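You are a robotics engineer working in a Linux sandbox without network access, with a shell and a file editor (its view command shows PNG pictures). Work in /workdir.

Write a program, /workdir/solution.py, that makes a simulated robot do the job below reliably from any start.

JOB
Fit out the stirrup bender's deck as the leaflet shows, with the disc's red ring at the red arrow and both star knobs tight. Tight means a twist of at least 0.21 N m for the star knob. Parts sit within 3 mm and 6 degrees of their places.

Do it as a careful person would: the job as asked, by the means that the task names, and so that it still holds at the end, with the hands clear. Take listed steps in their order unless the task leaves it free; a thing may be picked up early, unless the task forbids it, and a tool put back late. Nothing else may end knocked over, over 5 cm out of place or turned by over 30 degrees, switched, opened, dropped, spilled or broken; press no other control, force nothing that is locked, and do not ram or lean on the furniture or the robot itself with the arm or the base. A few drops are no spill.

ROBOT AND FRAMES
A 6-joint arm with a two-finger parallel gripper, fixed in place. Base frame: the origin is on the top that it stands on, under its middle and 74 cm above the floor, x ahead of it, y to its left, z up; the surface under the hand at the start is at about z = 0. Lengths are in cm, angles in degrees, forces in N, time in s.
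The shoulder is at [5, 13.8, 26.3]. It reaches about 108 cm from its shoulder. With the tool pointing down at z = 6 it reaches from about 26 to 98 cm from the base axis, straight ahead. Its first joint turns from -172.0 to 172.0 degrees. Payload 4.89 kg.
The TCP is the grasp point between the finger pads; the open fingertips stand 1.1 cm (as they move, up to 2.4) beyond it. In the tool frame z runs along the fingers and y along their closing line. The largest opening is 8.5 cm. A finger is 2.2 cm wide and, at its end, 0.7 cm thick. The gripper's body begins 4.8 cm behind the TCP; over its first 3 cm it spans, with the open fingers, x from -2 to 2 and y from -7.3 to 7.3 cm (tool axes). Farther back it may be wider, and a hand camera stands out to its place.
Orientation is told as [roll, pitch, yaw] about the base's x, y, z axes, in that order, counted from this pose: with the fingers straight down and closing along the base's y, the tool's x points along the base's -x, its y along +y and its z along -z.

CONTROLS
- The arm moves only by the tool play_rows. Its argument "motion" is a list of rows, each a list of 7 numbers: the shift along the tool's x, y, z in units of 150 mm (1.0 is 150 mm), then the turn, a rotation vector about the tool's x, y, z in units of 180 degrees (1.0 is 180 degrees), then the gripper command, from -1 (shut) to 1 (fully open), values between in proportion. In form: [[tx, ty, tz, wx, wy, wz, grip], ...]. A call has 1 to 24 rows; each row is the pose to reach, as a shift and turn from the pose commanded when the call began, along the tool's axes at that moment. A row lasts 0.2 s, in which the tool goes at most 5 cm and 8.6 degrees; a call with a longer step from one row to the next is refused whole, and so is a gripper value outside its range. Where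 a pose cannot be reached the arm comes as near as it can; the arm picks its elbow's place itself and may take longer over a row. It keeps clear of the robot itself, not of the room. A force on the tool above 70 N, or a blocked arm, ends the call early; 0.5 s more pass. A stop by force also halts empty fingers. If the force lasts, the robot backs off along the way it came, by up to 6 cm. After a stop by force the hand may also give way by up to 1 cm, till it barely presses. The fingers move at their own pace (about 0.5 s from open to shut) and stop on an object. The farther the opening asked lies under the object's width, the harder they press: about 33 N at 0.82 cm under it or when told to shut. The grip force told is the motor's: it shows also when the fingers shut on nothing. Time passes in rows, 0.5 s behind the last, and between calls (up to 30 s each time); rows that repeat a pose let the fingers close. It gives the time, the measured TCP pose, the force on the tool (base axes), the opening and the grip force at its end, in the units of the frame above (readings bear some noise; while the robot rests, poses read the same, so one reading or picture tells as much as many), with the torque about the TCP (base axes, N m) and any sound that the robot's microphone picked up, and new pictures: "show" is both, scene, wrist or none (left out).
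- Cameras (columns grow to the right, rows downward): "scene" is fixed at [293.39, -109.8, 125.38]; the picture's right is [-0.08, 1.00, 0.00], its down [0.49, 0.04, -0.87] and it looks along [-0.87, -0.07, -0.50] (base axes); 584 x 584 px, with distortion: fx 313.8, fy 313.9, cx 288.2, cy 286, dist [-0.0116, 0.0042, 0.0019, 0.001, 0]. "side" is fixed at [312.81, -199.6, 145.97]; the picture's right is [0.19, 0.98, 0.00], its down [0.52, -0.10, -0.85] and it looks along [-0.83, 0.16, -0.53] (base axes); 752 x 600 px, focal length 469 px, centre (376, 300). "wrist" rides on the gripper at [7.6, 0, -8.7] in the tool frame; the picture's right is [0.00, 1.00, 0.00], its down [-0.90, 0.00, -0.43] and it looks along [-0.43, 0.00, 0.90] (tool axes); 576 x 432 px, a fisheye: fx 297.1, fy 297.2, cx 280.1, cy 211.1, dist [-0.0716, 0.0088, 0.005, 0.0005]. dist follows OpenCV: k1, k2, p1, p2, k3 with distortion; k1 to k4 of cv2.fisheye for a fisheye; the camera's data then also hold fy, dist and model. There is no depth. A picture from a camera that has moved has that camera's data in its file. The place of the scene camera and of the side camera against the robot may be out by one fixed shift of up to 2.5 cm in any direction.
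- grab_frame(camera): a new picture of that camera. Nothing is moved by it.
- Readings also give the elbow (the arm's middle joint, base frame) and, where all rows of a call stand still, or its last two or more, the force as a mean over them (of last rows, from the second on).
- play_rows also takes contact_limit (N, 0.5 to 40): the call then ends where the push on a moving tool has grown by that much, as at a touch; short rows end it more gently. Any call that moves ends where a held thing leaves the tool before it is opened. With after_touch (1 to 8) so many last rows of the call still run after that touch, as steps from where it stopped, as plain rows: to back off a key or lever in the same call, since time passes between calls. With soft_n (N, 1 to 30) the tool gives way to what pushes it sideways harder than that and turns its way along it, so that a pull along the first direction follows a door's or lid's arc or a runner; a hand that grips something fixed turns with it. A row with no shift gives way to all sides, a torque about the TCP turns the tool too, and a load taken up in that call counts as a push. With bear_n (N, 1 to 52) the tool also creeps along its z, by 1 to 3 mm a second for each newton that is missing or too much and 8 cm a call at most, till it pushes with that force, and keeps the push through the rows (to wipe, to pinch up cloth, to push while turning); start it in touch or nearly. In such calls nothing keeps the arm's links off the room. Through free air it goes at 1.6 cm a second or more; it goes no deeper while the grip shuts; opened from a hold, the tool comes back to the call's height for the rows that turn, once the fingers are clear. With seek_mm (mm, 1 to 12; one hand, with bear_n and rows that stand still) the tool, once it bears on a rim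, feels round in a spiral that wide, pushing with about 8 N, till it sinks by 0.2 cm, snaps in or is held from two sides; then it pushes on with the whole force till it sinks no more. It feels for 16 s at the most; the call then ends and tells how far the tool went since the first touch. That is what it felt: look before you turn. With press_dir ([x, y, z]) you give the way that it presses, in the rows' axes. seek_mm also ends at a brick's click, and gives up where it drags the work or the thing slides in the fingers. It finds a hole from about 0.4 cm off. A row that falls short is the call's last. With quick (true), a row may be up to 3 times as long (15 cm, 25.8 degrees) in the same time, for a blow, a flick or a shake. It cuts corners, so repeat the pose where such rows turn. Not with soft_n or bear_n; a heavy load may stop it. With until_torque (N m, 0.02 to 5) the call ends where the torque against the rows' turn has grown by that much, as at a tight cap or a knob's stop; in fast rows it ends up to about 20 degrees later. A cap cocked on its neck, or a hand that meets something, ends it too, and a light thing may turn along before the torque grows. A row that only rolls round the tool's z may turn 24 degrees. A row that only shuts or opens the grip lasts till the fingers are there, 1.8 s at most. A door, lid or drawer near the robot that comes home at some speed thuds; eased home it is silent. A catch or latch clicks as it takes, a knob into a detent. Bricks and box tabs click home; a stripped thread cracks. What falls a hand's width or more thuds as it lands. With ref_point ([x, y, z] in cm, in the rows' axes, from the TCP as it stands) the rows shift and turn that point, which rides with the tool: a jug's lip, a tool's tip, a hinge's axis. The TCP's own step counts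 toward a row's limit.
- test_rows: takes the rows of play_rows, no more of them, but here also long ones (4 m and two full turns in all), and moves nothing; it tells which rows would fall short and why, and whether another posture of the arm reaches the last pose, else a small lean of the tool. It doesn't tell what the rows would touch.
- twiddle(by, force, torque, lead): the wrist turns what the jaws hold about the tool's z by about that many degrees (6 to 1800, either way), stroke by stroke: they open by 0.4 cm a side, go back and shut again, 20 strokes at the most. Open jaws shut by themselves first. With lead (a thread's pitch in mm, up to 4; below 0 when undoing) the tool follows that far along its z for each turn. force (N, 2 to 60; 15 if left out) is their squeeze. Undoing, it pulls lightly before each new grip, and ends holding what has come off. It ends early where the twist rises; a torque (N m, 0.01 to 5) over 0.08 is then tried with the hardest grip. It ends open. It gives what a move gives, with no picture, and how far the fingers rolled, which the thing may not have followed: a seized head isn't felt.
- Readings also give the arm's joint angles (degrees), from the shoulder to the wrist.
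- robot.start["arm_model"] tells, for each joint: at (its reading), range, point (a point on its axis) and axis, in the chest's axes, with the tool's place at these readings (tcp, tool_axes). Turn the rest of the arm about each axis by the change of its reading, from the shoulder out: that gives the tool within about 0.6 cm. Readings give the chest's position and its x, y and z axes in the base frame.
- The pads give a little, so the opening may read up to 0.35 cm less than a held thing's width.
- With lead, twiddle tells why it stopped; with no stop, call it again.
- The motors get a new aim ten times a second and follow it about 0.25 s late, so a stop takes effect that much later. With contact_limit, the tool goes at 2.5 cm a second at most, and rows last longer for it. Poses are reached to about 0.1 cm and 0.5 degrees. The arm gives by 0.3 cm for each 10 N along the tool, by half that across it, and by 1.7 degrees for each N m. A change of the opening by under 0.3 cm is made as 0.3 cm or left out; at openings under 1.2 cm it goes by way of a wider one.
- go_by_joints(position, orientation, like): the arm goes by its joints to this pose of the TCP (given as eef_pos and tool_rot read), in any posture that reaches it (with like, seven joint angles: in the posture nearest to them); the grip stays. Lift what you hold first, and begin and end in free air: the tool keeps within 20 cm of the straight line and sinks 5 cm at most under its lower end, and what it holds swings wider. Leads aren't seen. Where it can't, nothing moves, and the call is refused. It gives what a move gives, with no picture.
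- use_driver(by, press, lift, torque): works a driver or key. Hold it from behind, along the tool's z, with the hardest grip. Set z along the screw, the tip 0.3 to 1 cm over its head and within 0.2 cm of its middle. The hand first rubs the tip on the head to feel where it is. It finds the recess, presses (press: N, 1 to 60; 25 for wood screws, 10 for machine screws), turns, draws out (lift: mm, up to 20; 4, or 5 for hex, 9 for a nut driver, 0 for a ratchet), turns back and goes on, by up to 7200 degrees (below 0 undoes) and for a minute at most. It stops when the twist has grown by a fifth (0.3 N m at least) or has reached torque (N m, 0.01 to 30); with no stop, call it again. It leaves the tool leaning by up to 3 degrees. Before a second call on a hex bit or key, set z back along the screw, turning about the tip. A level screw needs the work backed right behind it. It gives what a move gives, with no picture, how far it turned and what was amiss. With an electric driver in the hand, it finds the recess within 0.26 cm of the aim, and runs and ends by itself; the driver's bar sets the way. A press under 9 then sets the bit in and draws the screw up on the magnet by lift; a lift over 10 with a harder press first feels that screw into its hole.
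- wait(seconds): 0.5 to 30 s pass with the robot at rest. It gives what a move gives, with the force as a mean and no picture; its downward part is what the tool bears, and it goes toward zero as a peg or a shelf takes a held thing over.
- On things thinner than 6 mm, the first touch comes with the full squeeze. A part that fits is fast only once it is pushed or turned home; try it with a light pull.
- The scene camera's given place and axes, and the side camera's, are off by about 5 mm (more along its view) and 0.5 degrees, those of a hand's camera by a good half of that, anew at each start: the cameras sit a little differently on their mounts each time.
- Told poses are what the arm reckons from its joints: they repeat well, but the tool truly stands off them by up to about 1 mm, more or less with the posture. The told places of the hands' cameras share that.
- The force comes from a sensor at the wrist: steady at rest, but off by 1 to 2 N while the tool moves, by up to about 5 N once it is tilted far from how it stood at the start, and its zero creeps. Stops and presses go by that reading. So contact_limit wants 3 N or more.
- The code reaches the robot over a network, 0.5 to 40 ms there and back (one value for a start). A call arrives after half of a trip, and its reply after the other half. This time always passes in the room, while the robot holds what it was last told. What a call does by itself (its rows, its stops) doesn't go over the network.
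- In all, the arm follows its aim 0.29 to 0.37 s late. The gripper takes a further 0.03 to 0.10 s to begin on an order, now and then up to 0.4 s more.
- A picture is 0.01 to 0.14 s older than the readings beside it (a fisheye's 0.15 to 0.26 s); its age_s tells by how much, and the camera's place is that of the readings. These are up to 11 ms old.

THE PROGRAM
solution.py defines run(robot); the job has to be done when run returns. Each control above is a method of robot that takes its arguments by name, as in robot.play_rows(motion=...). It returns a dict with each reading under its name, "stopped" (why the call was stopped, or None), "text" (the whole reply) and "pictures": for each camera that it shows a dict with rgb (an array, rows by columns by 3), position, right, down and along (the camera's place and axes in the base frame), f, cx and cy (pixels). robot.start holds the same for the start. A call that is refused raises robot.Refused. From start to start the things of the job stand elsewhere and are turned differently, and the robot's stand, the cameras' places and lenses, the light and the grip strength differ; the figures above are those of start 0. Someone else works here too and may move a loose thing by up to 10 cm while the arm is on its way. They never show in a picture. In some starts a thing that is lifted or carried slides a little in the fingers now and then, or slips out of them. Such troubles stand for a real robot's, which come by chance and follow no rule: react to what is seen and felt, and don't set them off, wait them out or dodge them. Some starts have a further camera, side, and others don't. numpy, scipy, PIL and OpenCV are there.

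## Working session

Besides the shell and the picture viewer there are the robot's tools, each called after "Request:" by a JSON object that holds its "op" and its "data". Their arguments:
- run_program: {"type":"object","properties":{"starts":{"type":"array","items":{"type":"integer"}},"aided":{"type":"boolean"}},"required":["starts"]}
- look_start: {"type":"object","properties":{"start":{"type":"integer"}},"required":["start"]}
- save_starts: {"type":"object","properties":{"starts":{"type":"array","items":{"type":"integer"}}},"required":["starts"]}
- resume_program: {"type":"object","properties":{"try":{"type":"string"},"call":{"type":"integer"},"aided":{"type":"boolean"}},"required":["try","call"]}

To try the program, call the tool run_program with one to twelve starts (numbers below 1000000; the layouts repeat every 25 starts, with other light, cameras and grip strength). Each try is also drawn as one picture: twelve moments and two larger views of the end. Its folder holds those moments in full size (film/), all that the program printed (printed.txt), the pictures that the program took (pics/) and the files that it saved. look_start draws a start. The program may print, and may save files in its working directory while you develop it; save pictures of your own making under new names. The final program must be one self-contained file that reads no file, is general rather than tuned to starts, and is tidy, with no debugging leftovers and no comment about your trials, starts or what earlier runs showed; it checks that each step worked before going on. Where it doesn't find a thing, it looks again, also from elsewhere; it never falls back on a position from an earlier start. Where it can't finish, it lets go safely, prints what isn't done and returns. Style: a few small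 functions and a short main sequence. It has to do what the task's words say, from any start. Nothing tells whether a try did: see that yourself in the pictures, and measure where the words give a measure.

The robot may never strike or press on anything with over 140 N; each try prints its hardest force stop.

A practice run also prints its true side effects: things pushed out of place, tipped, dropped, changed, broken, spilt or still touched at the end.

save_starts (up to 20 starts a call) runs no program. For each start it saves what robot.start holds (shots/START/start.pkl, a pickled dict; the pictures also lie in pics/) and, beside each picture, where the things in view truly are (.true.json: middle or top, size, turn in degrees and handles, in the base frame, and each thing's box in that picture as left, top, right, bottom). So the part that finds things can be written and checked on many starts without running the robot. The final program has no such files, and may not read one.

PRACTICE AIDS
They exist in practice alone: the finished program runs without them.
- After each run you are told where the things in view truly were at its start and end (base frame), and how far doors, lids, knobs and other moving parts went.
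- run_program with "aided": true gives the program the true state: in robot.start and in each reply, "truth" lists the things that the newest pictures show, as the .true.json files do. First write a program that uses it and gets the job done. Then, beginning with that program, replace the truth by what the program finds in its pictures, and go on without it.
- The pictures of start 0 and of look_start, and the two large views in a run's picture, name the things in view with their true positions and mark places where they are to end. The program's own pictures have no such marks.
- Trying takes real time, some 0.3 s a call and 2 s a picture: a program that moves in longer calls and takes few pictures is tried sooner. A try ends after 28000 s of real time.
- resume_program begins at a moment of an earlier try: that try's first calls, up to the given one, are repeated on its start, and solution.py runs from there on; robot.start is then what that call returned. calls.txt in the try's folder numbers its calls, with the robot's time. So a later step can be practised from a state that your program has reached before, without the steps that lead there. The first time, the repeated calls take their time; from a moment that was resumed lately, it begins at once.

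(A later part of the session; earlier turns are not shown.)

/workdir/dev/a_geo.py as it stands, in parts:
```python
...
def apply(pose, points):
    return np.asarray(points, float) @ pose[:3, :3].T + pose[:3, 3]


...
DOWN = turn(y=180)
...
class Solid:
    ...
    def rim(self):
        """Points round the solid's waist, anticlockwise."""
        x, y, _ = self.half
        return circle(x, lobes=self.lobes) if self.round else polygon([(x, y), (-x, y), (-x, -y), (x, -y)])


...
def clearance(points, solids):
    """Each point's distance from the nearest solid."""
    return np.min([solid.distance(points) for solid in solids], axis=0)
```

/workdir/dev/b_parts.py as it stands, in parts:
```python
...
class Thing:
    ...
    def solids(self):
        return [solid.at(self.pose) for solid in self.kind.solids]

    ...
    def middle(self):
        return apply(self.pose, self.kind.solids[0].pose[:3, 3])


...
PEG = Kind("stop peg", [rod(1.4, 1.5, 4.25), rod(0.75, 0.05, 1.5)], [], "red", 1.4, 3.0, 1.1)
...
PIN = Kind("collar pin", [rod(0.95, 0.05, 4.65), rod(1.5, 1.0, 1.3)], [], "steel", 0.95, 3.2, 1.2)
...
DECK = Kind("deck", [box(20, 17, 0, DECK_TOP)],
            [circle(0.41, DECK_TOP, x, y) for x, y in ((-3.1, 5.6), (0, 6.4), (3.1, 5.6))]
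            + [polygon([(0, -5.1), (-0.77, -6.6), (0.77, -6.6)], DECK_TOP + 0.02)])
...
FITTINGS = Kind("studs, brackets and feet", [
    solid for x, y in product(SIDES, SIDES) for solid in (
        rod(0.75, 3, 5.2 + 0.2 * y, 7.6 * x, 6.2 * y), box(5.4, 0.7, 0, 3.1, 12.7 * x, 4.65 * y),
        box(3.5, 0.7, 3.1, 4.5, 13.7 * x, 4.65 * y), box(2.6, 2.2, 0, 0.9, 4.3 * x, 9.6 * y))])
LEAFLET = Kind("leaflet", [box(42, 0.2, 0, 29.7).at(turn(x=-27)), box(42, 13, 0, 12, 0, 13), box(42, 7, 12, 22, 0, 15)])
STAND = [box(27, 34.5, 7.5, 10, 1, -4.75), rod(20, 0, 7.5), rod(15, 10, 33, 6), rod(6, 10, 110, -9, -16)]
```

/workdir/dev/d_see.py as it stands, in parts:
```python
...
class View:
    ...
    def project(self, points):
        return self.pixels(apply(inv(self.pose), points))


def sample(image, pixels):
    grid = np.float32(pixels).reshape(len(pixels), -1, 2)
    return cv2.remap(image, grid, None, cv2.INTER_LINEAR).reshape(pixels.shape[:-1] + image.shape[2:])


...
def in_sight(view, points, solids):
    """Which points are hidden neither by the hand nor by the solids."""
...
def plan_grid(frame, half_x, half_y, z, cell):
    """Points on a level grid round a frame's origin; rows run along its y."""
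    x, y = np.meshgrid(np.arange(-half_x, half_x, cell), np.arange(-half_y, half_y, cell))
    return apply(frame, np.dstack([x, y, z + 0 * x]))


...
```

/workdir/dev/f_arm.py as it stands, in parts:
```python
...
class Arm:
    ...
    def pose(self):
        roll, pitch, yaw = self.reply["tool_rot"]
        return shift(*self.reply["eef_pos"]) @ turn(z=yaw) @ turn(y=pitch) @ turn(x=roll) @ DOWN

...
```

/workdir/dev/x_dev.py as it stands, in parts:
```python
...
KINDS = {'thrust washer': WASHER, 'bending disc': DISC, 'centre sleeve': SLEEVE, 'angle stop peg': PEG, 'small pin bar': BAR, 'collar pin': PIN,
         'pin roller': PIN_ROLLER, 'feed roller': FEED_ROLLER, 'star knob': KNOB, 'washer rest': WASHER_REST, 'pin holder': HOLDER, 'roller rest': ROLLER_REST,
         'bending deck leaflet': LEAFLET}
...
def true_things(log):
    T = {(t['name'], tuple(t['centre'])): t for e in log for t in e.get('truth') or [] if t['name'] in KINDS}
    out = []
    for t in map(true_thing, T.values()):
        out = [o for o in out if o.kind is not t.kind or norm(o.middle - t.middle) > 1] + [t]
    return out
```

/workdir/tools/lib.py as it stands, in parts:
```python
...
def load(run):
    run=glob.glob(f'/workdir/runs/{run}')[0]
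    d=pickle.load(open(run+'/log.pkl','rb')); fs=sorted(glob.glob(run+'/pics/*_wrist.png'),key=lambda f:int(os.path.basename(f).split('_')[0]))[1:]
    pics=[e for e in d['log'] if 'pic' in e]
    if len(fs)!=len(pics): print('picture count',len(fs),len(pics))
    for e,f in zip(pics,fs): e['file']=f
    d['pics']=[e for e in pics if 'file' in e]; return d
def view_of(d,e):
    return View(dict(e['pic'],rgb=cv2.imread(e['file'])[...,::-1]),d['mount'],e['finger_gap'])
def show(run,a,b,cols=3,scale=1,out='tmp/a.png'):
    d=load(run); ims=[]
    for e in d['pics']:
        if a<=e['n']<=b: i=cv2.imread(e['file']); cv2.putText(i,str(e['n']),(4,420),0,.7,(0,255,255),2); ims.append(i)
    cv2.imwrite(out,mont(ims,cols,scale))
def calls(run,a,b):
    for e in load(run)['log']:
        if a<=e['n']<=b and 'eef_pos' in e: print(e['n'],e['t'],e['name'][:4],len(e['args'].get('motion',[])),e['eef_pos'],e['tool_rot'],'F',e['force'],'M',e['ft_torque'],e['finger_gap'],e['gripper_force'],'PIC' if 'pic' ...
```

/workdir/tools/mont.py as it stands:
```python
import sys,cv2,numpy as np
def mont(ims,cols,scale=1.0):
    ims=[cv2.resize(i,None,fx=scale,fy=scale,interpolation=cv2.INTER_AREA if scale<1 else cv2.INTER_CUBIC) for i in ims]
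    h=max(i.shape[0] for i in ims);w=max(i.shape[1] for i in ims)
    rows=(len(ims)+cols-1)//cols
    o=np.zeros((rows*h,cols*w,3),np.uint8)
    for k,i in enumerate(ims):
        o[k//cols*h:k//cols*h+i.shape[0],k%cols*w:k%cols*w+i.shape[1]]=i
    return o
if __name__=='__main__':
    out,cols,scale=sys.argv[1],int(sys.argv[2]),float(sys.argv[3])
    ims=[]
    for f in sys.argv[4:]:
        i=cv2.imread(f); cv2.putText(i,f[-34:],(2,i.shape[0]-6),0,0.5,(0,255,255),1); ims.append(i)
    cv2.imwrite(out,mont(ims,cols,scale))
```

```bash
cd /workdir && python3 - <<'E'
import re,glob,numpy as np
for s in range(1,13):
    part=None
    for l in open(f'runs/010_start{s}/printed.txt'):
        l=l.rstrip()
        if re.match(r'^[a-z]+ [a-z]+ \[',l): part=l.split('[')[0]
        m=re.match(r'\s+\[(\d+)\] (\w+): true-assumed \[(.*)\] (\S+) (\S+)',l)
        if m:
            v=np.array(m[3].split(),float); tilt=float(m[5])
            if np.abs(v).max()>0.22 or (tilt>2 and 'feed' not in part): print(s,part,m[1],m[2],v,m[4],tilt)
        elif 'SEEK' in l: print(s,part,l[:60])
        elif l.startswith('TROUBLE'): print(s,part,l[:70])
E
```

```text
2 star knob  TROUBLE 167 no grasp t: 249.3; eef_pos: [86.63, 40.78, 11.82]; tool_ro
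2 star knob  TROUBLE 181 no grasp t: 266.5; eef_pos: [86.63, 40.78, 11.87]; tool_ro
2 collar pin    [340] SEEK: part [-7.7  -3.36  3.47] F [0.4, 0.4, 0.0] M [
2 pin roller  TROUBLE 374 no grasp t: 575.0; eef_pos: [75.26, 33.51, 11.47]; tool_ro
3 pin bar  159 lifted [ 0.29  0.4  -5.82] -45.0 29.0
3 pin bar  TROUBLE 161 stopped in row 12: the held thing left the tool; the comma
3 feed roller    [250] SEEK: part [-13.63  -0.24   3.55] F [1.4, 0.8, -2.0]
3 feed roller  263 low [-0.47 -0.15 -0.  ] 43.0 11.0
3 feed roller  266 around [-0.47 -0.15 -0.  ] 43.0 11.0
3 centre sleeve  TROUBLE 319 stopped in row 5: the held thing left the tool; the comman
3 centre sleeve  338 low [6.43 3.54 0.  ] -166.0 0.0
3 centre sleeve  341 around [6.43 3.54 0.  ] -166.0 0.0
3 centre sleeve  TROUBLE 342 missed t: 837.6; eef_pos: [38.48, 22.19, 3.39]; tool_rot: 
3 centre sleeve    [375] SEEK: part [0.17 0.01 4.48] F [0.2, -1.5, 7.4] M [-0
3 centre sleeve  376 down [-0.12  0.13  0.32] 149.0 0.0
4 thrust washer  TROUBLE 73 stopped in row 2: the held thing left the tool; the command
4 bending disc  124 lifted [-0.38 -0.27 -2.21] -48.0 11.0
4 bending disc  128 above [ 0.01 -0.38 -1.48] 3.0 5.0
4 bending disc  130 high [-0.1  -0.27 -1.31] 3.0 3.0
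4 bending disc    [131] SEEK: part [-0.03  0.17  4.51] F [2.1, -0.5, -4.7] M
4 bending disc  132 down [ 0.01 -0.18 -1.11] 2.0 0.0
4 pin bar    [158] SEEK: part [-7.64 -0.01  3.08] F [2.2, 1.6, -4.0] M 
4 stop peg  311 lifted [-0.01 -0.03 -0.69] 33.0 0.0
4 stop peg  315 above [-0.04 -0.04 -0.67] 91.0 0.0
4 stop peg  317 high [-0.05 -0.04 -0.69] 91.0 0.0
4 stop peg    [318] SEEK: part [0.05 6.37 2.12] F [1.1, 2.5, 7.1] M [0.0
4 stop peg  319 down [-0.07  0.01 -0.62] 96.0 0.0
4 centre sleeve  331 low [-4.37  2.72  0.  ] -133.0 0.0
4 centre sleeve  334 around [-4.37  2.72  0.  ] -133.0 0.0
4 centre sleeve  TROUBLE 335 missed t: 836.1; eef_pos: [33.03, 38.36, 3.21]; tool_rot: 
4 centre sleeve  TROUBLE 360 stopped in row 6: the held thing left the tool; the comman
4 collar pin    [444] SEEK: part [-7.63 -3.33  3.46] F [7.4, -6.5, 5.2] M 
4 pin roller  TROUBLE 452 no grasp t: 1018.9; eef_pos: [59.85, 22.62, 11.21]; tool_r
4 pin roller  TROUBLE 466 no grasp t: 1035.1; eef_pos: [59.91, 22.81, 11.42]; tool_r
5 pin bar  132 above [-0.02 -0.07 -0.27] 0.0 0.0
5 pin bar  TROUBLE 142 no grasp t: 199.5; eef_pos: [3.27, 25.32, 10.33]; tool_rot
5 feed roller  218 low [ 0.26 -0.07  0.  ] 81.0 11.0
5 feed roller  221 around [ 0.26 -0.07  0.  ] 81.0 11.0
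5 feed roller  225 lifted [ 0.24 -0.03 -0.03] 81.0 11.0
5 feed roller  231 high [-0.04  0.23  0.05] 180.0 11.0
5 feed roller    [232] SEEK: part [-13.72  -0.22   3.56] F [0.5, 0.3, -2.0]
5 feed roller  233 down [-0.03  0.3   0.04] -180.0 12.0
5 feed roller  245 low [-0.19 -0.32  0.  ] 81.0 11.0
5 feed roller  248 around [-0.19 -0.32  0.  ] 81.0 11.0
5 collar pin    [360] SEEK: part [-7.68 -3.34  3.45] F [1.4, 0.7, 0.1] M [
6 pin bar    [160] SEEK: part [7.57 0.11 2.95] F [-0.1, -0.7, -3.1] M [
6 collar pin  TROUBLE 336 stopped in row 7: the held thing left the tool; the comman
6 collar pin    [369] SEEK: part [-0.01 -3.35  3.44] F [2.7, 3.0, 6.9] M [
7 thrust washer  TROUBLE 77 stopped in row 7: the held thing left the tool; the command
7 bending disc    [110] SEEK: part [ 0.01 -0.03  5.06] F [3.3, 1.8, -1.4] M 
7 pin bar    [137] SEEK: part [-7.61  0.16  2.97] F [0.2, -0.9, -2.7] M
7 feed roller    [247] SEEK: part [-13.64  -0.05   3.58] F [0.2, -0.6, -1.3
7 pin roller  TROUBLE 416 missed t: 969.8; eef_pos: [81.02, 11.36, 3.46]; tool_rot: 
8 feed roller  263 lifted [-0.02  0.02 -0.24] 78.0 11.0
8 feed roller  267 above [ 0.02 -0.01 -0.32] -180.0 11.0
8 feed roller  269 down [ 0.06  0.   -0.28] -180.0 11.0
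8 collar pin  TROUBLE 364 stopped in row 7: the held thing left the tool; the comman
8 pin roller  TROUBLE 389 stopped in row 7: the held thing left the tool; the comman
9 bending disc  TROUBLE 99 stopped in row 5: the held thing left the tool; the command
9 feed roller    [267] SEEK: part [-13.68   0.28   3.54] F [-0.3, -0.6, -1.
9 collar pin    [370] SEEK: part [ 0.   -3.46  3.47] F [-0.4, -0.1, 0.5] M
10 thrust washer  TROUBLE 74 stopped in row 2: the held thing left the tool; the command
10 pin bar  TROUBLE 148 stopped in row 2: the held thing left the tool; the comman
10 pin bar    [181] SEEK: part [-7.64  0.13  3.  ] F [-0.7, 1.8, -2.7] M
10 star knob  TROUBLE 244 no grasp t: 512.3; eef_pos: [91.0, 34.28, 11.87]; tool_rot
10 feed roller  TROUBLE 269 stopped in row 7: the held thing left the tool; the comman
10 feed roller  299 above [-0.1   0.23  0.  ] 180.0 11.0
10 feed roller    [302] SEEK: part [-13.72  -0.16   3.59] F [0.7, 0.3, -1.5]
10 centre sleeve    [356] SEEK: part [ 0.02 -0.01  4.72] F [-0.4, 1.0, -0.2] M
11 bending disc  110 high [ 0.   -0.1  -0.26] 2.0 3.0
11 bending disc    [111] SEEK: part [-0.04  0.14  3.36] F [0.7, -0.6, -5.5] M
11 pin bar  159 lifted [-0.07  0.06 -0.53] 69.0 3.0
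11 pin bar  165 above [-0.07 -0.01 -0.52] 180.0 3.0
11 pin bar  167 high [-0.01  0.01 -0.53] 180.0 3.0
11 pin bar    [168] SEEK: part [7.54 0.12 3.  ] F [1.0, 0.2, -1.2] M [-0
11 collar pin  371 lifted [ 0.03 -0.01 -1.54] 42.0 1.0
11 collar pin  375 above [-0.04  0.04 -1.63] 41.0 1.0
11 collar pin  377 high [-0.03  0.03 -1.63] 41.0 1.0
11 collar pin    [378] SEEK: part [-7.54 -3.29  4.94] F [-4.4, -0.5, 10.4] 
11 collar pin  379 down [-0.    0.04 -1.44] 46.0 2.0
11 pin roller  417 low [-0.96 -9.47  0.  ] -156.0 0.0
11 pin roller  420 around [-0.96 -9.47  0.  ] -156.0 0.0
11 pin roller  TROUBLE 421 missed t: 987.6; eef_pos: [82.86, 2.56, 3.37]; tool_rot: [
12 star knob  TROUBLE 194 no grasp t: 469.3; eef_pos: [26.99, -88.74, 11.93]; tool_r
12 collar pin    [354] SEEK: part [-7.69 -3.3   3.48] F [0.8, -0.2, 0.2] M 
12 pin roller  TROUBLE 362 no grasp t: 722.5; eef_pos: [27.28, -75.67, 11.56]; tool_r
12 pin roller  TROUBLE 376 no grasp t: 739.9; eef_pos: [27.35, -75.6, 11.56]; tool_ro
```

```bash
cd /workdir && python3 - <<'E'
exec(open('/workdir/tools/lib.py').read())
for r,a,b in (('010_start11',367,379),('010_start4',121,132),('010_start3',156,161),('010_start4',71,74)):
    print(r); calls(r,a,b)
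for e in load('010_start4')['log']:
    if e.get('stopped') and 'as much as' not in e['stopped']: print(e['n'],e['stopped'])
E
```

```text
010_start11
367 886.9 play 1 [78.68, -1.81, 4.41] [0.0, 0.2, -13.0] F [0.5, 0.1, 1.0] M [0.0, 0.07, 0.03] 1.91 0.0 PIC 
368 888.4 play 3 [78.68, -1.81, 4.41] [0.0, 0.2, -13.0] F [0.1, 0.4, 1.1] M [0.0, 0.02, 0.01] 1.01 32.9  
369 889.4 play 2 [78.66, -1.78, 5.94] [0.1, 0.2, -13.0] F [1.1, 0.7, -1.4] M [-0.07, 0.16, 0.01] 1.01 13.6  
370 891.5 play 7 [78.67, -1.79, 12.45] [0.0, 0.3, -13.0] F [0.6, -0.2, -0.3] M [0.06, 0.09, 0.01] 1.01 32.6  
371 892.3 play 1 [78.68, -1.79, 12.43] [0.0, 0.2, -13.0] F [0.7, -0.2, -0.6] M [0.06, 0.09, 0.01] 1.01 32.6 PIC 
373 896.0 play 15 [36.43, 9.18, 13.4] [0.0, 0.0, -15.1] F [1.4, 0.5, -0.5] M [-0.03, 0.22, 0.02] 1.01 32.6  
374 897.5 play 4 [36.42, 9.17, 9.84] [0.0, 0.0, -15.0] F [0.9, 0.0, -0.3] M [0.04, 0.14, 0.03] 0.97 32.5  
375 898.3 play 1 [36.42, 9.17, 9.85] [0.0, 0.0, -15.1] F [0.6, -0.1, -0.3] M [0.03, 0.1, 0.03] 0.97 32.6 PIC 
376 899.7 play 19 [36.41, 9.18, 9.54] [0.0, 0.0, -15.1] F [1.1, 0.3, -0.3] M [-0.04, 0.15, 0.03] 0.97 32.9  ['stopped in row 4: the force on the tool changed by as much as was asked; the commanded pos']
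377 900.6 play 1 [36.42, 9.17, 9.54] [0.0, 0.0, -15.1] F [0.9, -0.1, -0.4] M [0.03, 0.12, 0.03] 0.97 32.7 PIC 
378 917.8 play 6 [36.48, 9.19, 9.35] [-0.3, -0.1, -14.3] F [-4.4, -0.5, 10.4] M [0.14, 0.24, 0.04] 1.01 32.6  ['the tool went since the first touch: [0.06, 0.04, -0.21]']
379 918.7 play 1 [36.51, 9.18, 9.35] [-0.3, -0.1, -14.3] F [-4.2, -0.6, 10.5] M [0.11, 0.23, 0.04] 1.01 31.8 PIC 
010_start4
121 168.2 play 3 [20.4, 13.92, 4.99] [0.1, 20.2, 41.5] F [-0.4, -1.8, 0.0] M [0.27, 0.04, -0.07] 1.6 39.9  
122 170.1 play 2 [20.46, 13.91, 6.48] [0.1, 20.1, 41.5] F [0.6, -1.1, -0.6] M [0.19, 0.08, -0.06] 1.6 39.7  
123 173.1 play 7 [22.23, 15.47, 13.0] [0.1, 20.0, 41.5] F [0.3, -1.4, -6.4] M [0.24, 0.01, -0.06] 1.6 39.6  
124 174.0 play 1 [22.22, 15.47, 13.0] [0.1, 20.0, 41.5] F [0.2, -1.5, -6.6] M [0.25, -0.01, -0.06] 1.6 40.5 PIC 
126 176.3 play 8 [39.07, 23.04, 13.86] [0.2, 19.9, 89.9] F [0.8, -1.5, -5.1] M [0.34, 0.13, -0.05] 1.6 40.0  
127 177.7 play 4 [39.18, 22.97, 10.56] [-0.1, 20.3, 90.2] F [0.7, -6.1, 15.3] M [0.02, 0.27, -0.05] 1.6 39.7  
128 178.6 play 1 [39.18, 22.98, 10.56] [-0.1, 20.3, 90.3] F [0.8, -6.3, 15.6] M [0.06, 0.22, -0.04] 1.6 39.6 PIC 
129 179.8 play 16 [39.09, 22.95, 10.5] [-0.1, 20.2, 90.2] F [0.7, -1.1, -4.6] M [0.29, 0.16, -0.03] 1.6 39.8  ['stopped in row 3: the force on the tool changed by as much as was asked; the commanded pos']
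130 180.7 play 1 [38.98, 23.05, 10.53] [0.0, 19.7, 90.2] F [1.2, -1.3, -4.9] M [0.3, 0.18, -0.05] 1.6 40.2 PIC 
131 187.0 play 6 [39.04, 23.18, 9.49] [0.4, 20.4, 88.5] F [2.1, -0.5, -4.7] M [0.41, 0.07, -0.05] 1.6 39.7  ['the tool went since the first touch: [0.07, 0.16, -1.02]', 'stopped in row 6: it sank and bears again, or is held from two sides; the commanded pose i']
132 187.9 play 1 [39.04, 23.17, 9.5] [0.5, 20.4, 88.5] F [1.8, -0.6, -6.0] M [0.42, 0.14, -0.04] 1.6 40.0 PIC 
010_start3
156 226.4 play 3 [34.26, 7.62, 2.96] [0.0, 0.1, 44.8] F [-1.2, 0.6, -0.1] M [-0.07, -0.07, -0.02] 2.21 31.0  
157 227.5 play 2 [34.28, 7.62, 4.5] [-0.1, -0.1, 44.8] F [-0.2, 0.0, -3.5] M [0.08, -0.07, 0.0] 2.21 30.8  
158 229.6 play 7 [34.25, 7.63, 11.0] [-0.1, -0.1, 44.8] F [-0.1, -0.3, -3.5] M [0.15, -0.13, 0.0] 2.21 30.9  
159 230.5 play 1 [34.25, 7.63, 10.99] [-0.1, -0.1, 44.8] F [-0.1, -0.1, -3.3] M [0.12, -0.1, -0.01] 2.21 30.7 PIC 
161 233.6 play 15 [62.5, -15.19, 12.47] [0.1, 0.2, 44.8] F [0.2, 0.1, 0.2] M [-0.02, 0.03, 0.02] 0.0 24.4  ['stopped in row 12: the held thing left the tool; the commanded pose is now the measured on']
010_start4
71 97.4 play 1 [19.46, 36.07, 3.38] [-0.1, -0.3, 128.9] F [0.1, 0.8, -0.2] M [-0.09, 0.01, 0.01] 5.61 0.1 PIC 
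72 98.9 play 3 [19.46, 36.08, 3.38] [0.1, -0.1, 128.9] F [-0.3, 0.4, 0.5] M [-0.03, -0.05, 0.02] 4.59 39.3  
73 100.2 play 2 [19.44, 36.06, 4.9] [0.1, -0.1, 128.9] F [-0.6, -0.3, -0.7] M [0.06, -0.08, -0.01] 2.11 3.6  ['stopped in row 2: the held thing left the tool; the commanded pose is now the measured one']
74 101.0 play 1 [19.44, 36.06, 4.9] [0.1, -0.1, 128.9] F [-0.7, -0.5, -0.8] M [0.09, -0.11, -0.01] 0.0 32.0 PIC 
73 stopped in row 2: the held thing left the tool; the commanded pose is now the measured one
131 stopped in row 6: it sank and bears again, or is held from two sides; the commanded pose is now the measured one
148 stopped in row 3: the force on the tool passed its limit at 70 N (the readings are from after the stop); the commanded pose is now the measured one
158 stopped in row 6: it sank and bears again, or is held from two sides; the commanded pose is now the measured one
213 the twist at the wrist rose to the torque asked for
242 the twist at the wrist rose to the torque asked for
360 stopped in row 6: the held thing left the tool; the commanded pose is now the measured one
```

```bash
cd /workdir && python3 - <<'E'
exec(open('/workdir/tools/lib.py').read())
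ims=[]
for r,ns in (('010_start3',(155,159,162)),('010_start4',(120,124,128)),('010_start11',(367,371,375))):
    d=load(r)
    for e in d['pics']:
        if e['n'] in ns:
            i=cv2.imread(e['file']); cv2.putText(i,r[4:]+' '+str(e['n']),(4,420),0,.7,(0,255,255),2); ims.append(i)
            if e['n']==159: print([t for t in e['truth'] if 'bar' in t['name']])
cv2.imwrite('tmp/a.png',mont(ims,3,0.9))
calls('010_start4',143,150)
E
```

```text
[{'name': 'small pin bar', 'centre': [52.2, -13.4, 3.8], 'size': [2.2, 14.8, 1.6], 'yaw': -45.0, 'tilt': 0, 'foot_top_z': [3.0, 4.6]}, {'name': 'small pin bar', 'centre': [31.4, 4.9, 6.5], 'size': [2.2, 14.8, 1.6], 'yaw': -45.0, 'tilt': 29, 'foot_top_z': [2.2, 10.8]}]
143 204.2 play 9 [9.12, 31.48, 7.05] [-0.1, 0.1, 83.0] F [0.7, 0.4, 0.7] M [-0.04, 0.11, 0.02] 3.23 0.1  
144 205.0 play 1 [9.11, 31.47, 7.05] [-0.1, 0.1, 83.0] F [0.3, 1.0, 0.6] M [-0.12, 0.05, 0.01] 3.23 0.0 PIC 
145 206.9 play 6 [9.05, 31.43, 4.57] [-0.1, 0.1, 83.0] F [0.1, 0.6, 0.8] M [-0.06, 0.03, 0.01] 3.23 0.1  
146 208.4 play 4 [9.1, 31.44, 3.01] [-0.1, 0.1, 83.0] F [0.4, 0.3, 0.5] M [-0.03, 0.06, 0.0] 3.23 0.1  
147 209.2 play 1 [9.1, 31.44, 3.01] [-0.1, 0.1, 83.0] F [0.1, 0.0, 0.3] M [0.01, 0.02, 0.0] 3.23 0.2 PIC 
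148 210.7 play 3 [9.09, 31.4, 3.01] [0.5, 0.2, 83.0] F [-0.3, 0.2, -0.2] M [-0.11, 0.0, 0.01] 2.21 39.7  ['stops so far: 1, the hardest at 70 N', 'stopped in row 3: the force on the tool passed its limit at 70 N (the readings are from af']
149 211.8 play 2 [9.07, 31.45, 4.54] [-0.1, 0.2, 83.0] F [0.0, 0.7, -4.3] M [-0.08, 0.01, 0.01] 2.21 39.9  ['stops so far: 1, the hardest at 70 N']
150 213.9 play 7 [9.03, 31.38, 11.08] [-0.1, 0.1, 83.0] F [-0.3, 0.0, -3.5] M [0.03, -0.03, -0.02] 2.21 39.6  ['stops so far: 1, the hardest at 70 N']
```

View /workdir/tmp/a.png

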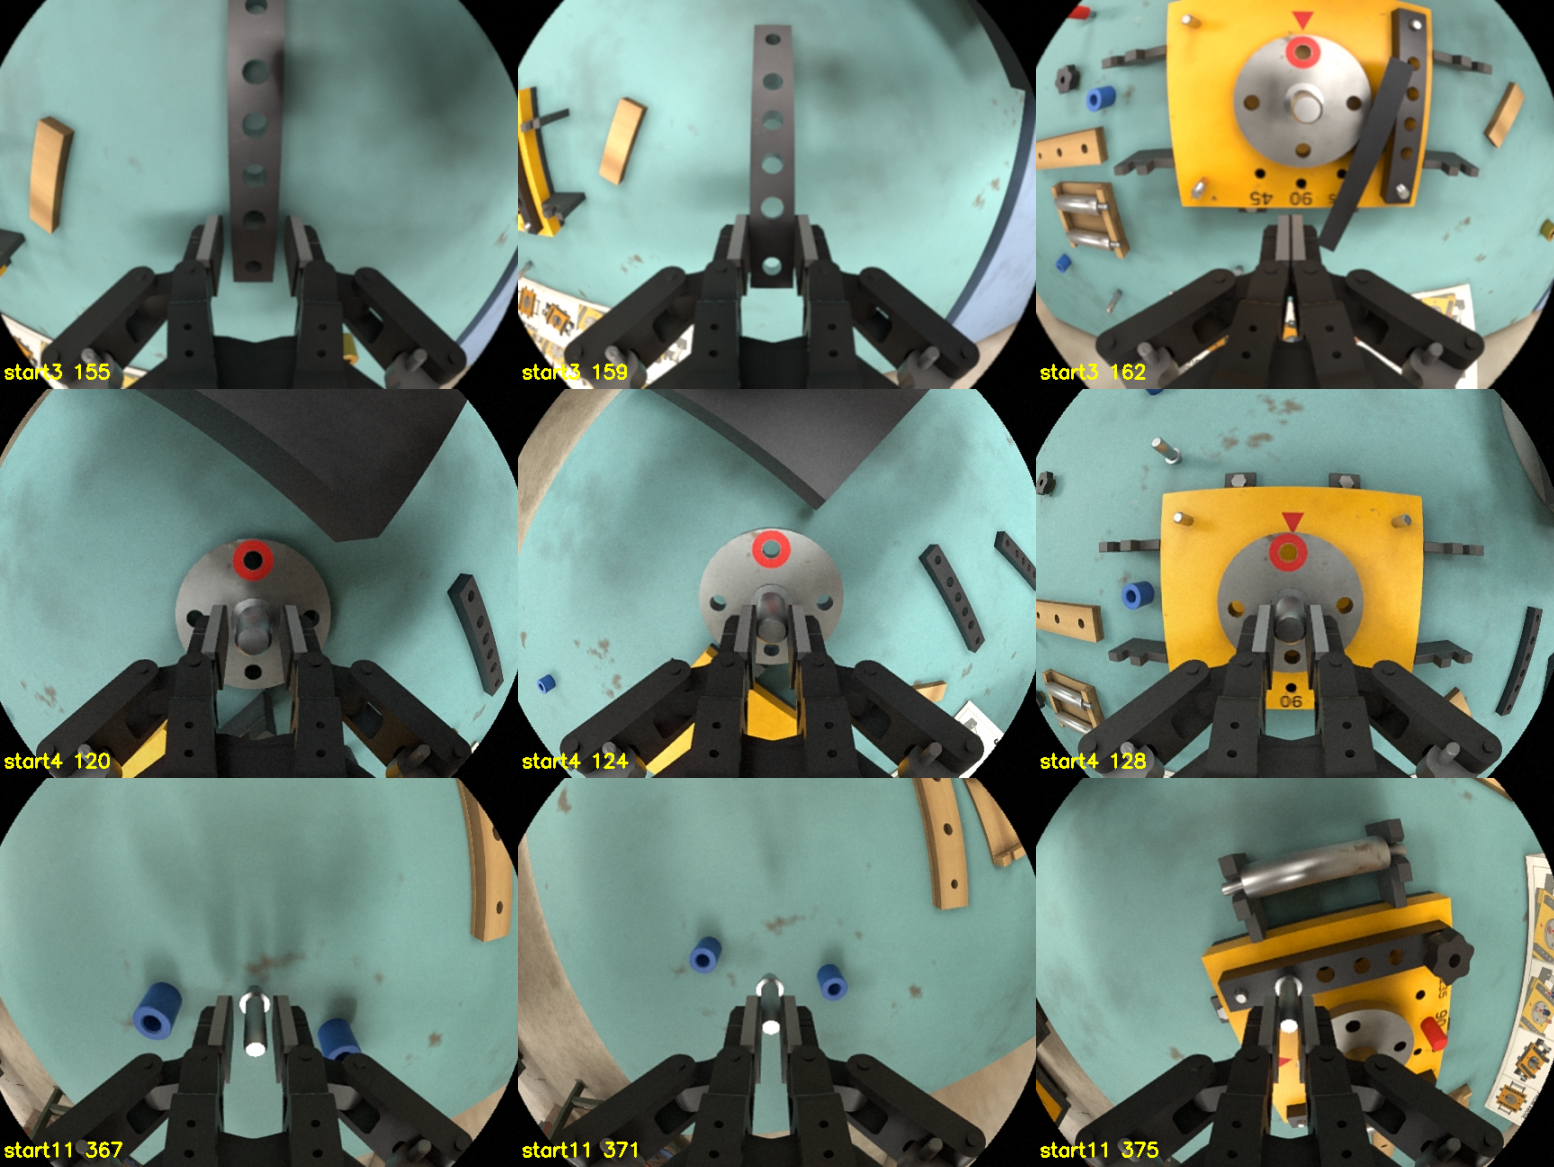

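```bash
cd /workdir
python3 - <<'E'
exec(open('/workdir/tools/lib.py').read())
ims=[]
for s in range(1,13):
    d=load(f'010_start{s}')
    for i,e in enumerate(d['log']):
        if e.get('stopped') and 'left the tool' in e['stopped']:
            ps=[p for p in d['pics'] if p['n']>e['n']][:3]
            before=[p for p in d['pics'] if p['n']<e['n'] and p.get('tag')=='around'][-1]
            k=before['kind']; P=before['pose'][:3,3]
            T=sorted([t for p in ps[1:] for t in p['truth'] if t['name'] in KINDS and KINDS[t['name']].name==k],key=lambda t:norm(t['centre']-P))
            print(s,k,P.round(1),[(t['centre'],t['tilt']) for t in T[:1]])
            v=view_of(d,ps[1]); c=v.project(np.array([T[0]['centre'] if T else P]))[0]
            M=np.array([[2,0,150-2*c[0]],[0,2,150-2*c[1]]]); im=cv2.warpAffine(cv2.imread(ps[1]['file']),M,(300,300),flags=cv2.INTER_CUBIC)
            cv2.putText(im,f'{s} {k}',(2,14),0,.5,(0,0,0),2); ims.append(im)
cv2.imwrite('tmp/a.png',mont(ims,4,1))
E
```

```text
3 pin bar [31.1  4.5 -0. ] [([52.3, -13.4, 3.8], 0)]
3 centre sleeve [38.2 22.2 -0. ] [([38.4, 22.2, 1.3], 0)]
4 thrust washer [19.4 36.1  1.2] [([19.4, 36.1, 1.4], 0)]
4 centre sleeve [28.8 41.1 -0. ] [([29.7, 40.1, 1.3], 0)]
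6 collar pin [33.8 15.5  0. ] [([33.9, 15.6, 2.4], 0)]
7 thrust washer [29.8 20.8  1.2] []
8 collar pin [36.1 14.1 -0. ] [([33.3, 15.9, 0.7], 94)]
8 pin roller [47.4 14.7 -0. ] [([47.0, 20.7, 1.1], 90)]
9 bending disc [30.4 -1.5  0. ] [([30.5, -1.4, 2.5], 0)]
10 thrust washer [28.6 34.2  1.2] [([28.1, 34.1, 1.4], 0)]
10 pin bar [14.8 39.9 -0. ] [([14.8, 40.1, 0.8], 0)]
10 feed roller [79.  39.7  1.8] [([79.1, 39.6, 1.8], 79)]
```

View /workdir/tmp/a.png

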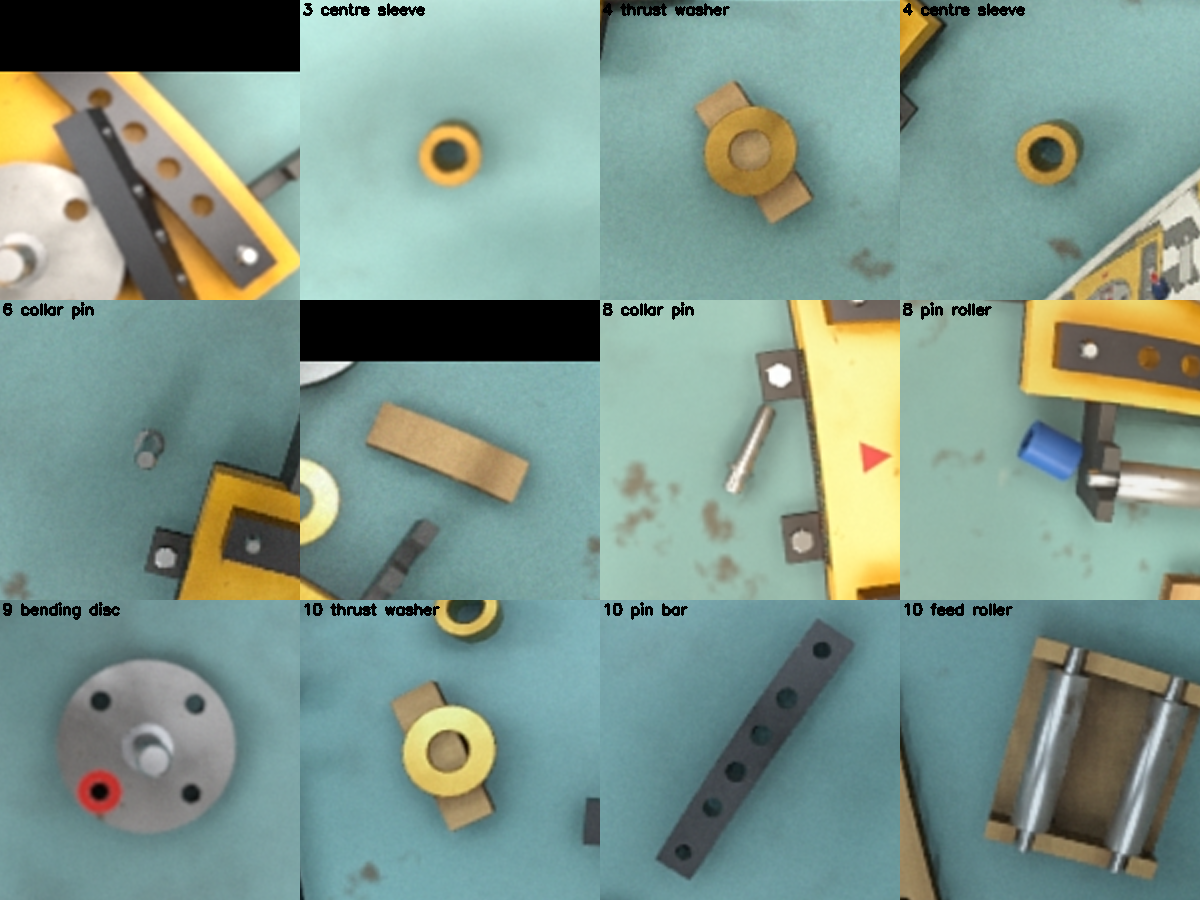

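```bash
cd /workdir && python3 - <<'E'
exec(open('/workdir/tools/lib.py').read())
ims=[]
for r,ks in (('010_start6',(10,12,17)),('010_start3',(11,15,16)),('010_start9',(12,14,18)),('010_start5',(11,16,19))):
    d=load(r); ps=[e for e in d['pics'] if e['n']<=d['survey']]
    print(len(ps))
    for k in ks:
        ims.append(cv2.imread(ps[min(k,len(ps)-1)]['file']))
cv2.imwrite('tmp/a.png',mont(ims,3,0.9))
E
```

```text
19
21
19
20
```

View /workdir/tmp/a.png

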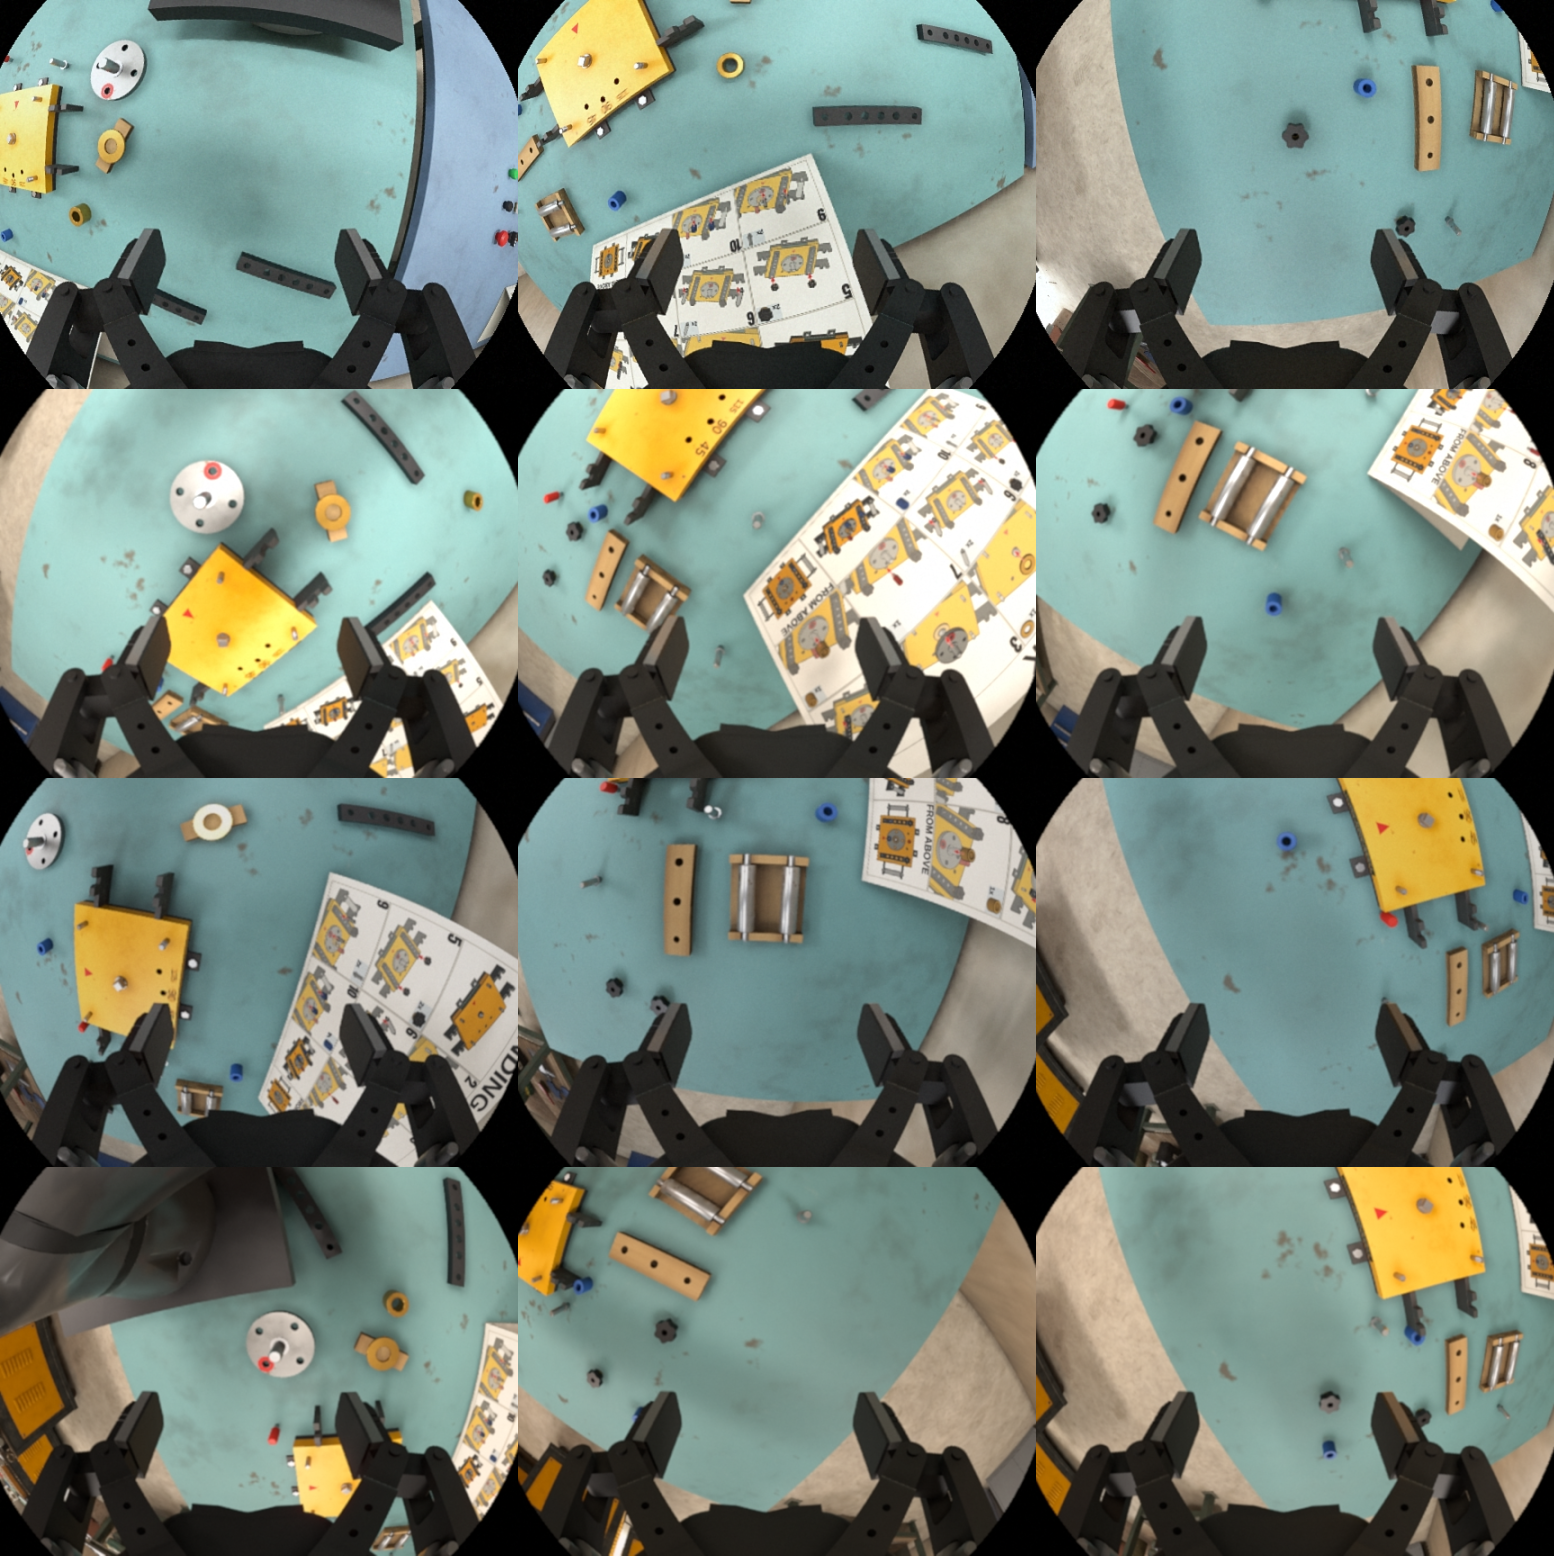

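```bash
cd /workdir && cat >> tools/lib.py <<'E'
RUNS=['009_start0']+[f'010_start{s}' for s in range(1,13)]
def survey_of(run):
    d=load(run); n=d.get('survey') or 10**9
    ps=[e for e in d['pics'] if e['n']<=n]
    things=true_things([e for e in d['log'] if e['n']<=n])
    return d,[view_of(d,e) for e in ps],things
E
python3 - <<'E'
exec(open('/workdir/tools/lib.py').read())
import collections
S=collections.defaultdict(list)
for r in RUNS:
    d,views,things=survey_of(r); D=d['deck']
    fixed=STAND+Thing(DECK,D).solids+Thing(FITTINGS,D).solids
    bs=[]
    for v in views:
        im=v.image[v.open>0]; L=np.log(im+8); teal=(L[:,0]-L[:,1]<-0.12)&(abs(L[:,2]-L[:,1])<0.15)&(im[:,1]>70)
        b=np.median(L[teal],0); bs.append(np.exp(b)-8)
        for t in things+[Thing(DECK,D)]:
            if t.kind is LEAFLET: continue
            if norm(v.pose[:3,3]-t.middle)>55: continue
            s=t.solids[0]; rim=s.rim()*(0.75 if t.kind not in (PIN,PEG) else 0.4)
            pts=apply(s.pose,np.vstack([rim+(0,0,z*s.half[2]) for z in (-.6,0,.6)]))
            ok=in_sight(v,pts,([] if t.kind is DECK else fixed)+[x for o in things if o is not t for x in o.solids])
            if ok.sum(): S[t.kind.name].append(np.log(sample(v.image,v.project(pts[ok]))+8)-b)
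        g=plan_grid(D,45,20,0,3).reshape(-1,3); al=fixed+[x for o in things for x in o.solids]
        g=g[clearance(g,al)>1.5]; ok=in_sight(v,g,al)&(norm(g-v.pose[:3,3],axis=1)<45)
        if ok.sum(): S['bench'].append(np.log(sample(v.image,v.project(g[ok]))+8)-b)
    print(r,np.min(bs,0).round(),np.max(bs,0).round(),len(things))
for k,v in S.items():
    v=np.vstack(v); f=np.c_[v[:,1],v[:,0]-v[:,1],v[:,2]-v[:,1]]
    print(f'{k:14s}',*[np.percentile(f[:,i],[5,25,50,75,95]).round(2) for i in range(3)])
E
```

```text
009_start0 [139. 184. 174.] [173. 224. 212.] 18
010_start1 [104. 146. 145.] [139. 186. 188.] 18
010_start2 [119. 166. 167.] [160. 215. 218.] 18
010_start3 [128. 168. 158.] [173. 218. 209.] 18
010_start4 [118. 158. 151.] [152. 197. 190.] 18
010_start5 [ 98. 126. 117.] [147. 179. 169.] 18
010_start6 [102. 140. 138.] [140. 182. 181.] 18
010_start7 [112. 156. 153.] [150. 201. 199.] 18
010_start8 [126. 156. 144.] [183. 224. 206.] 18
010_start9 [ 89. 122. 122.] [116. 153. 154.] 18
010_start10 [ 92. 135. 138.] [127. 180. 185.] 18
010_start11 [ 97. 129. 118.] [139. 174. 163.] 18
010_start12 [111. 144. 132.] [157. 199. 184.] 18
thrust washer  [-0.42 -0.26 -0.17  0.05  0.32] [0.23 0.45 0.51 0.52 0.57] [-0.79 -0.75 -0.71 -0.64 -0.04]
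bending disc   [-1.16 -0.44 -0.19  0.06  0.28] [0.17 0.25 0.26 0.28 0.92] [-0.05 -0.02 -0.01 -0.    0.02]
centre sleeve  [-1.24 -0.61 -0.45 -0.22  0.09] [0.24 0.3  0.41 0.49 0.55] [-0.93 -0.73 -0.67 -0.6  -0.43]
stop peg       [-1.46 -1.32 -1.17 -0.88 -0.57] [1.04 1.31 1.42 1.49 1.56] [-0.27 -0.18 -0.14 -0.12 -0.06]
feed roller    [-0.5  -0.3  -0.14  0.09  0.31] [0.22 0.25 0.27 0.3  0.35] [-0.12 -0.06 -0.03  0.    0.03]
collar pin     [-0.69 -0.46 -0.37 -0.29 -0.04] [0.03 0.1  0.16 0.23 0.39] [-0.24 -0.06 -0.02  0.    0.02]
washer rest    [-1.1  -0.33 -0.13 -0.04  0.05] [0.37 0.43 0.45 0.46 0.49] [-0.55 -0.36 -0.33 -0.31 -0.28]
pin holder     [-0.55 -0.15 -0.09 -0.03  0.03] [0.41 0.44 0.45 0.46 0.49] [-0.37 -0.34 -0.33 -0.32 -0.29]
deck           [-0.16  0.05  0.14  0.2   0.27] [0.24 0.35 0.45 0.54 0.61] [-1.8  -1.13 -0.88 -0.67 -0.37]
bench          [-0.25 -0.06  0.01  0.07  0.14] [-0.03 -0.01 -0.    0.01  0.05] [-0.02 -0.   -0.    0.    0.01]
pin bar        [-1.42 -1.15 -0.92 -0.77 -0.49] [0.01 0.15 0.23 0.26 0.29] [-0.03 -0.    0.01  0.03  0.05]
pin roller     [-1.24 -0.89 -0.67 -0.41 -0.23] [-0.37 -0.3  -0.19 -0.1   0.02] [0.31 0.4  0.45 0.5  0.59]
star knob      [-1.46 -1.07 -0.87 -0.65 -0.29] [0.07 0.2  0.24 0.27 0.3 ] [-0.05 -0.02 -0.01  0.01  0.02]
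roller rest    [-0.95 -0.67 -0.42 -0.27 -0.05] [0.35 0.42 0.44 0.46 0.48] [-0.37 -0.32 -0.3  -0.27 -0.16]
```

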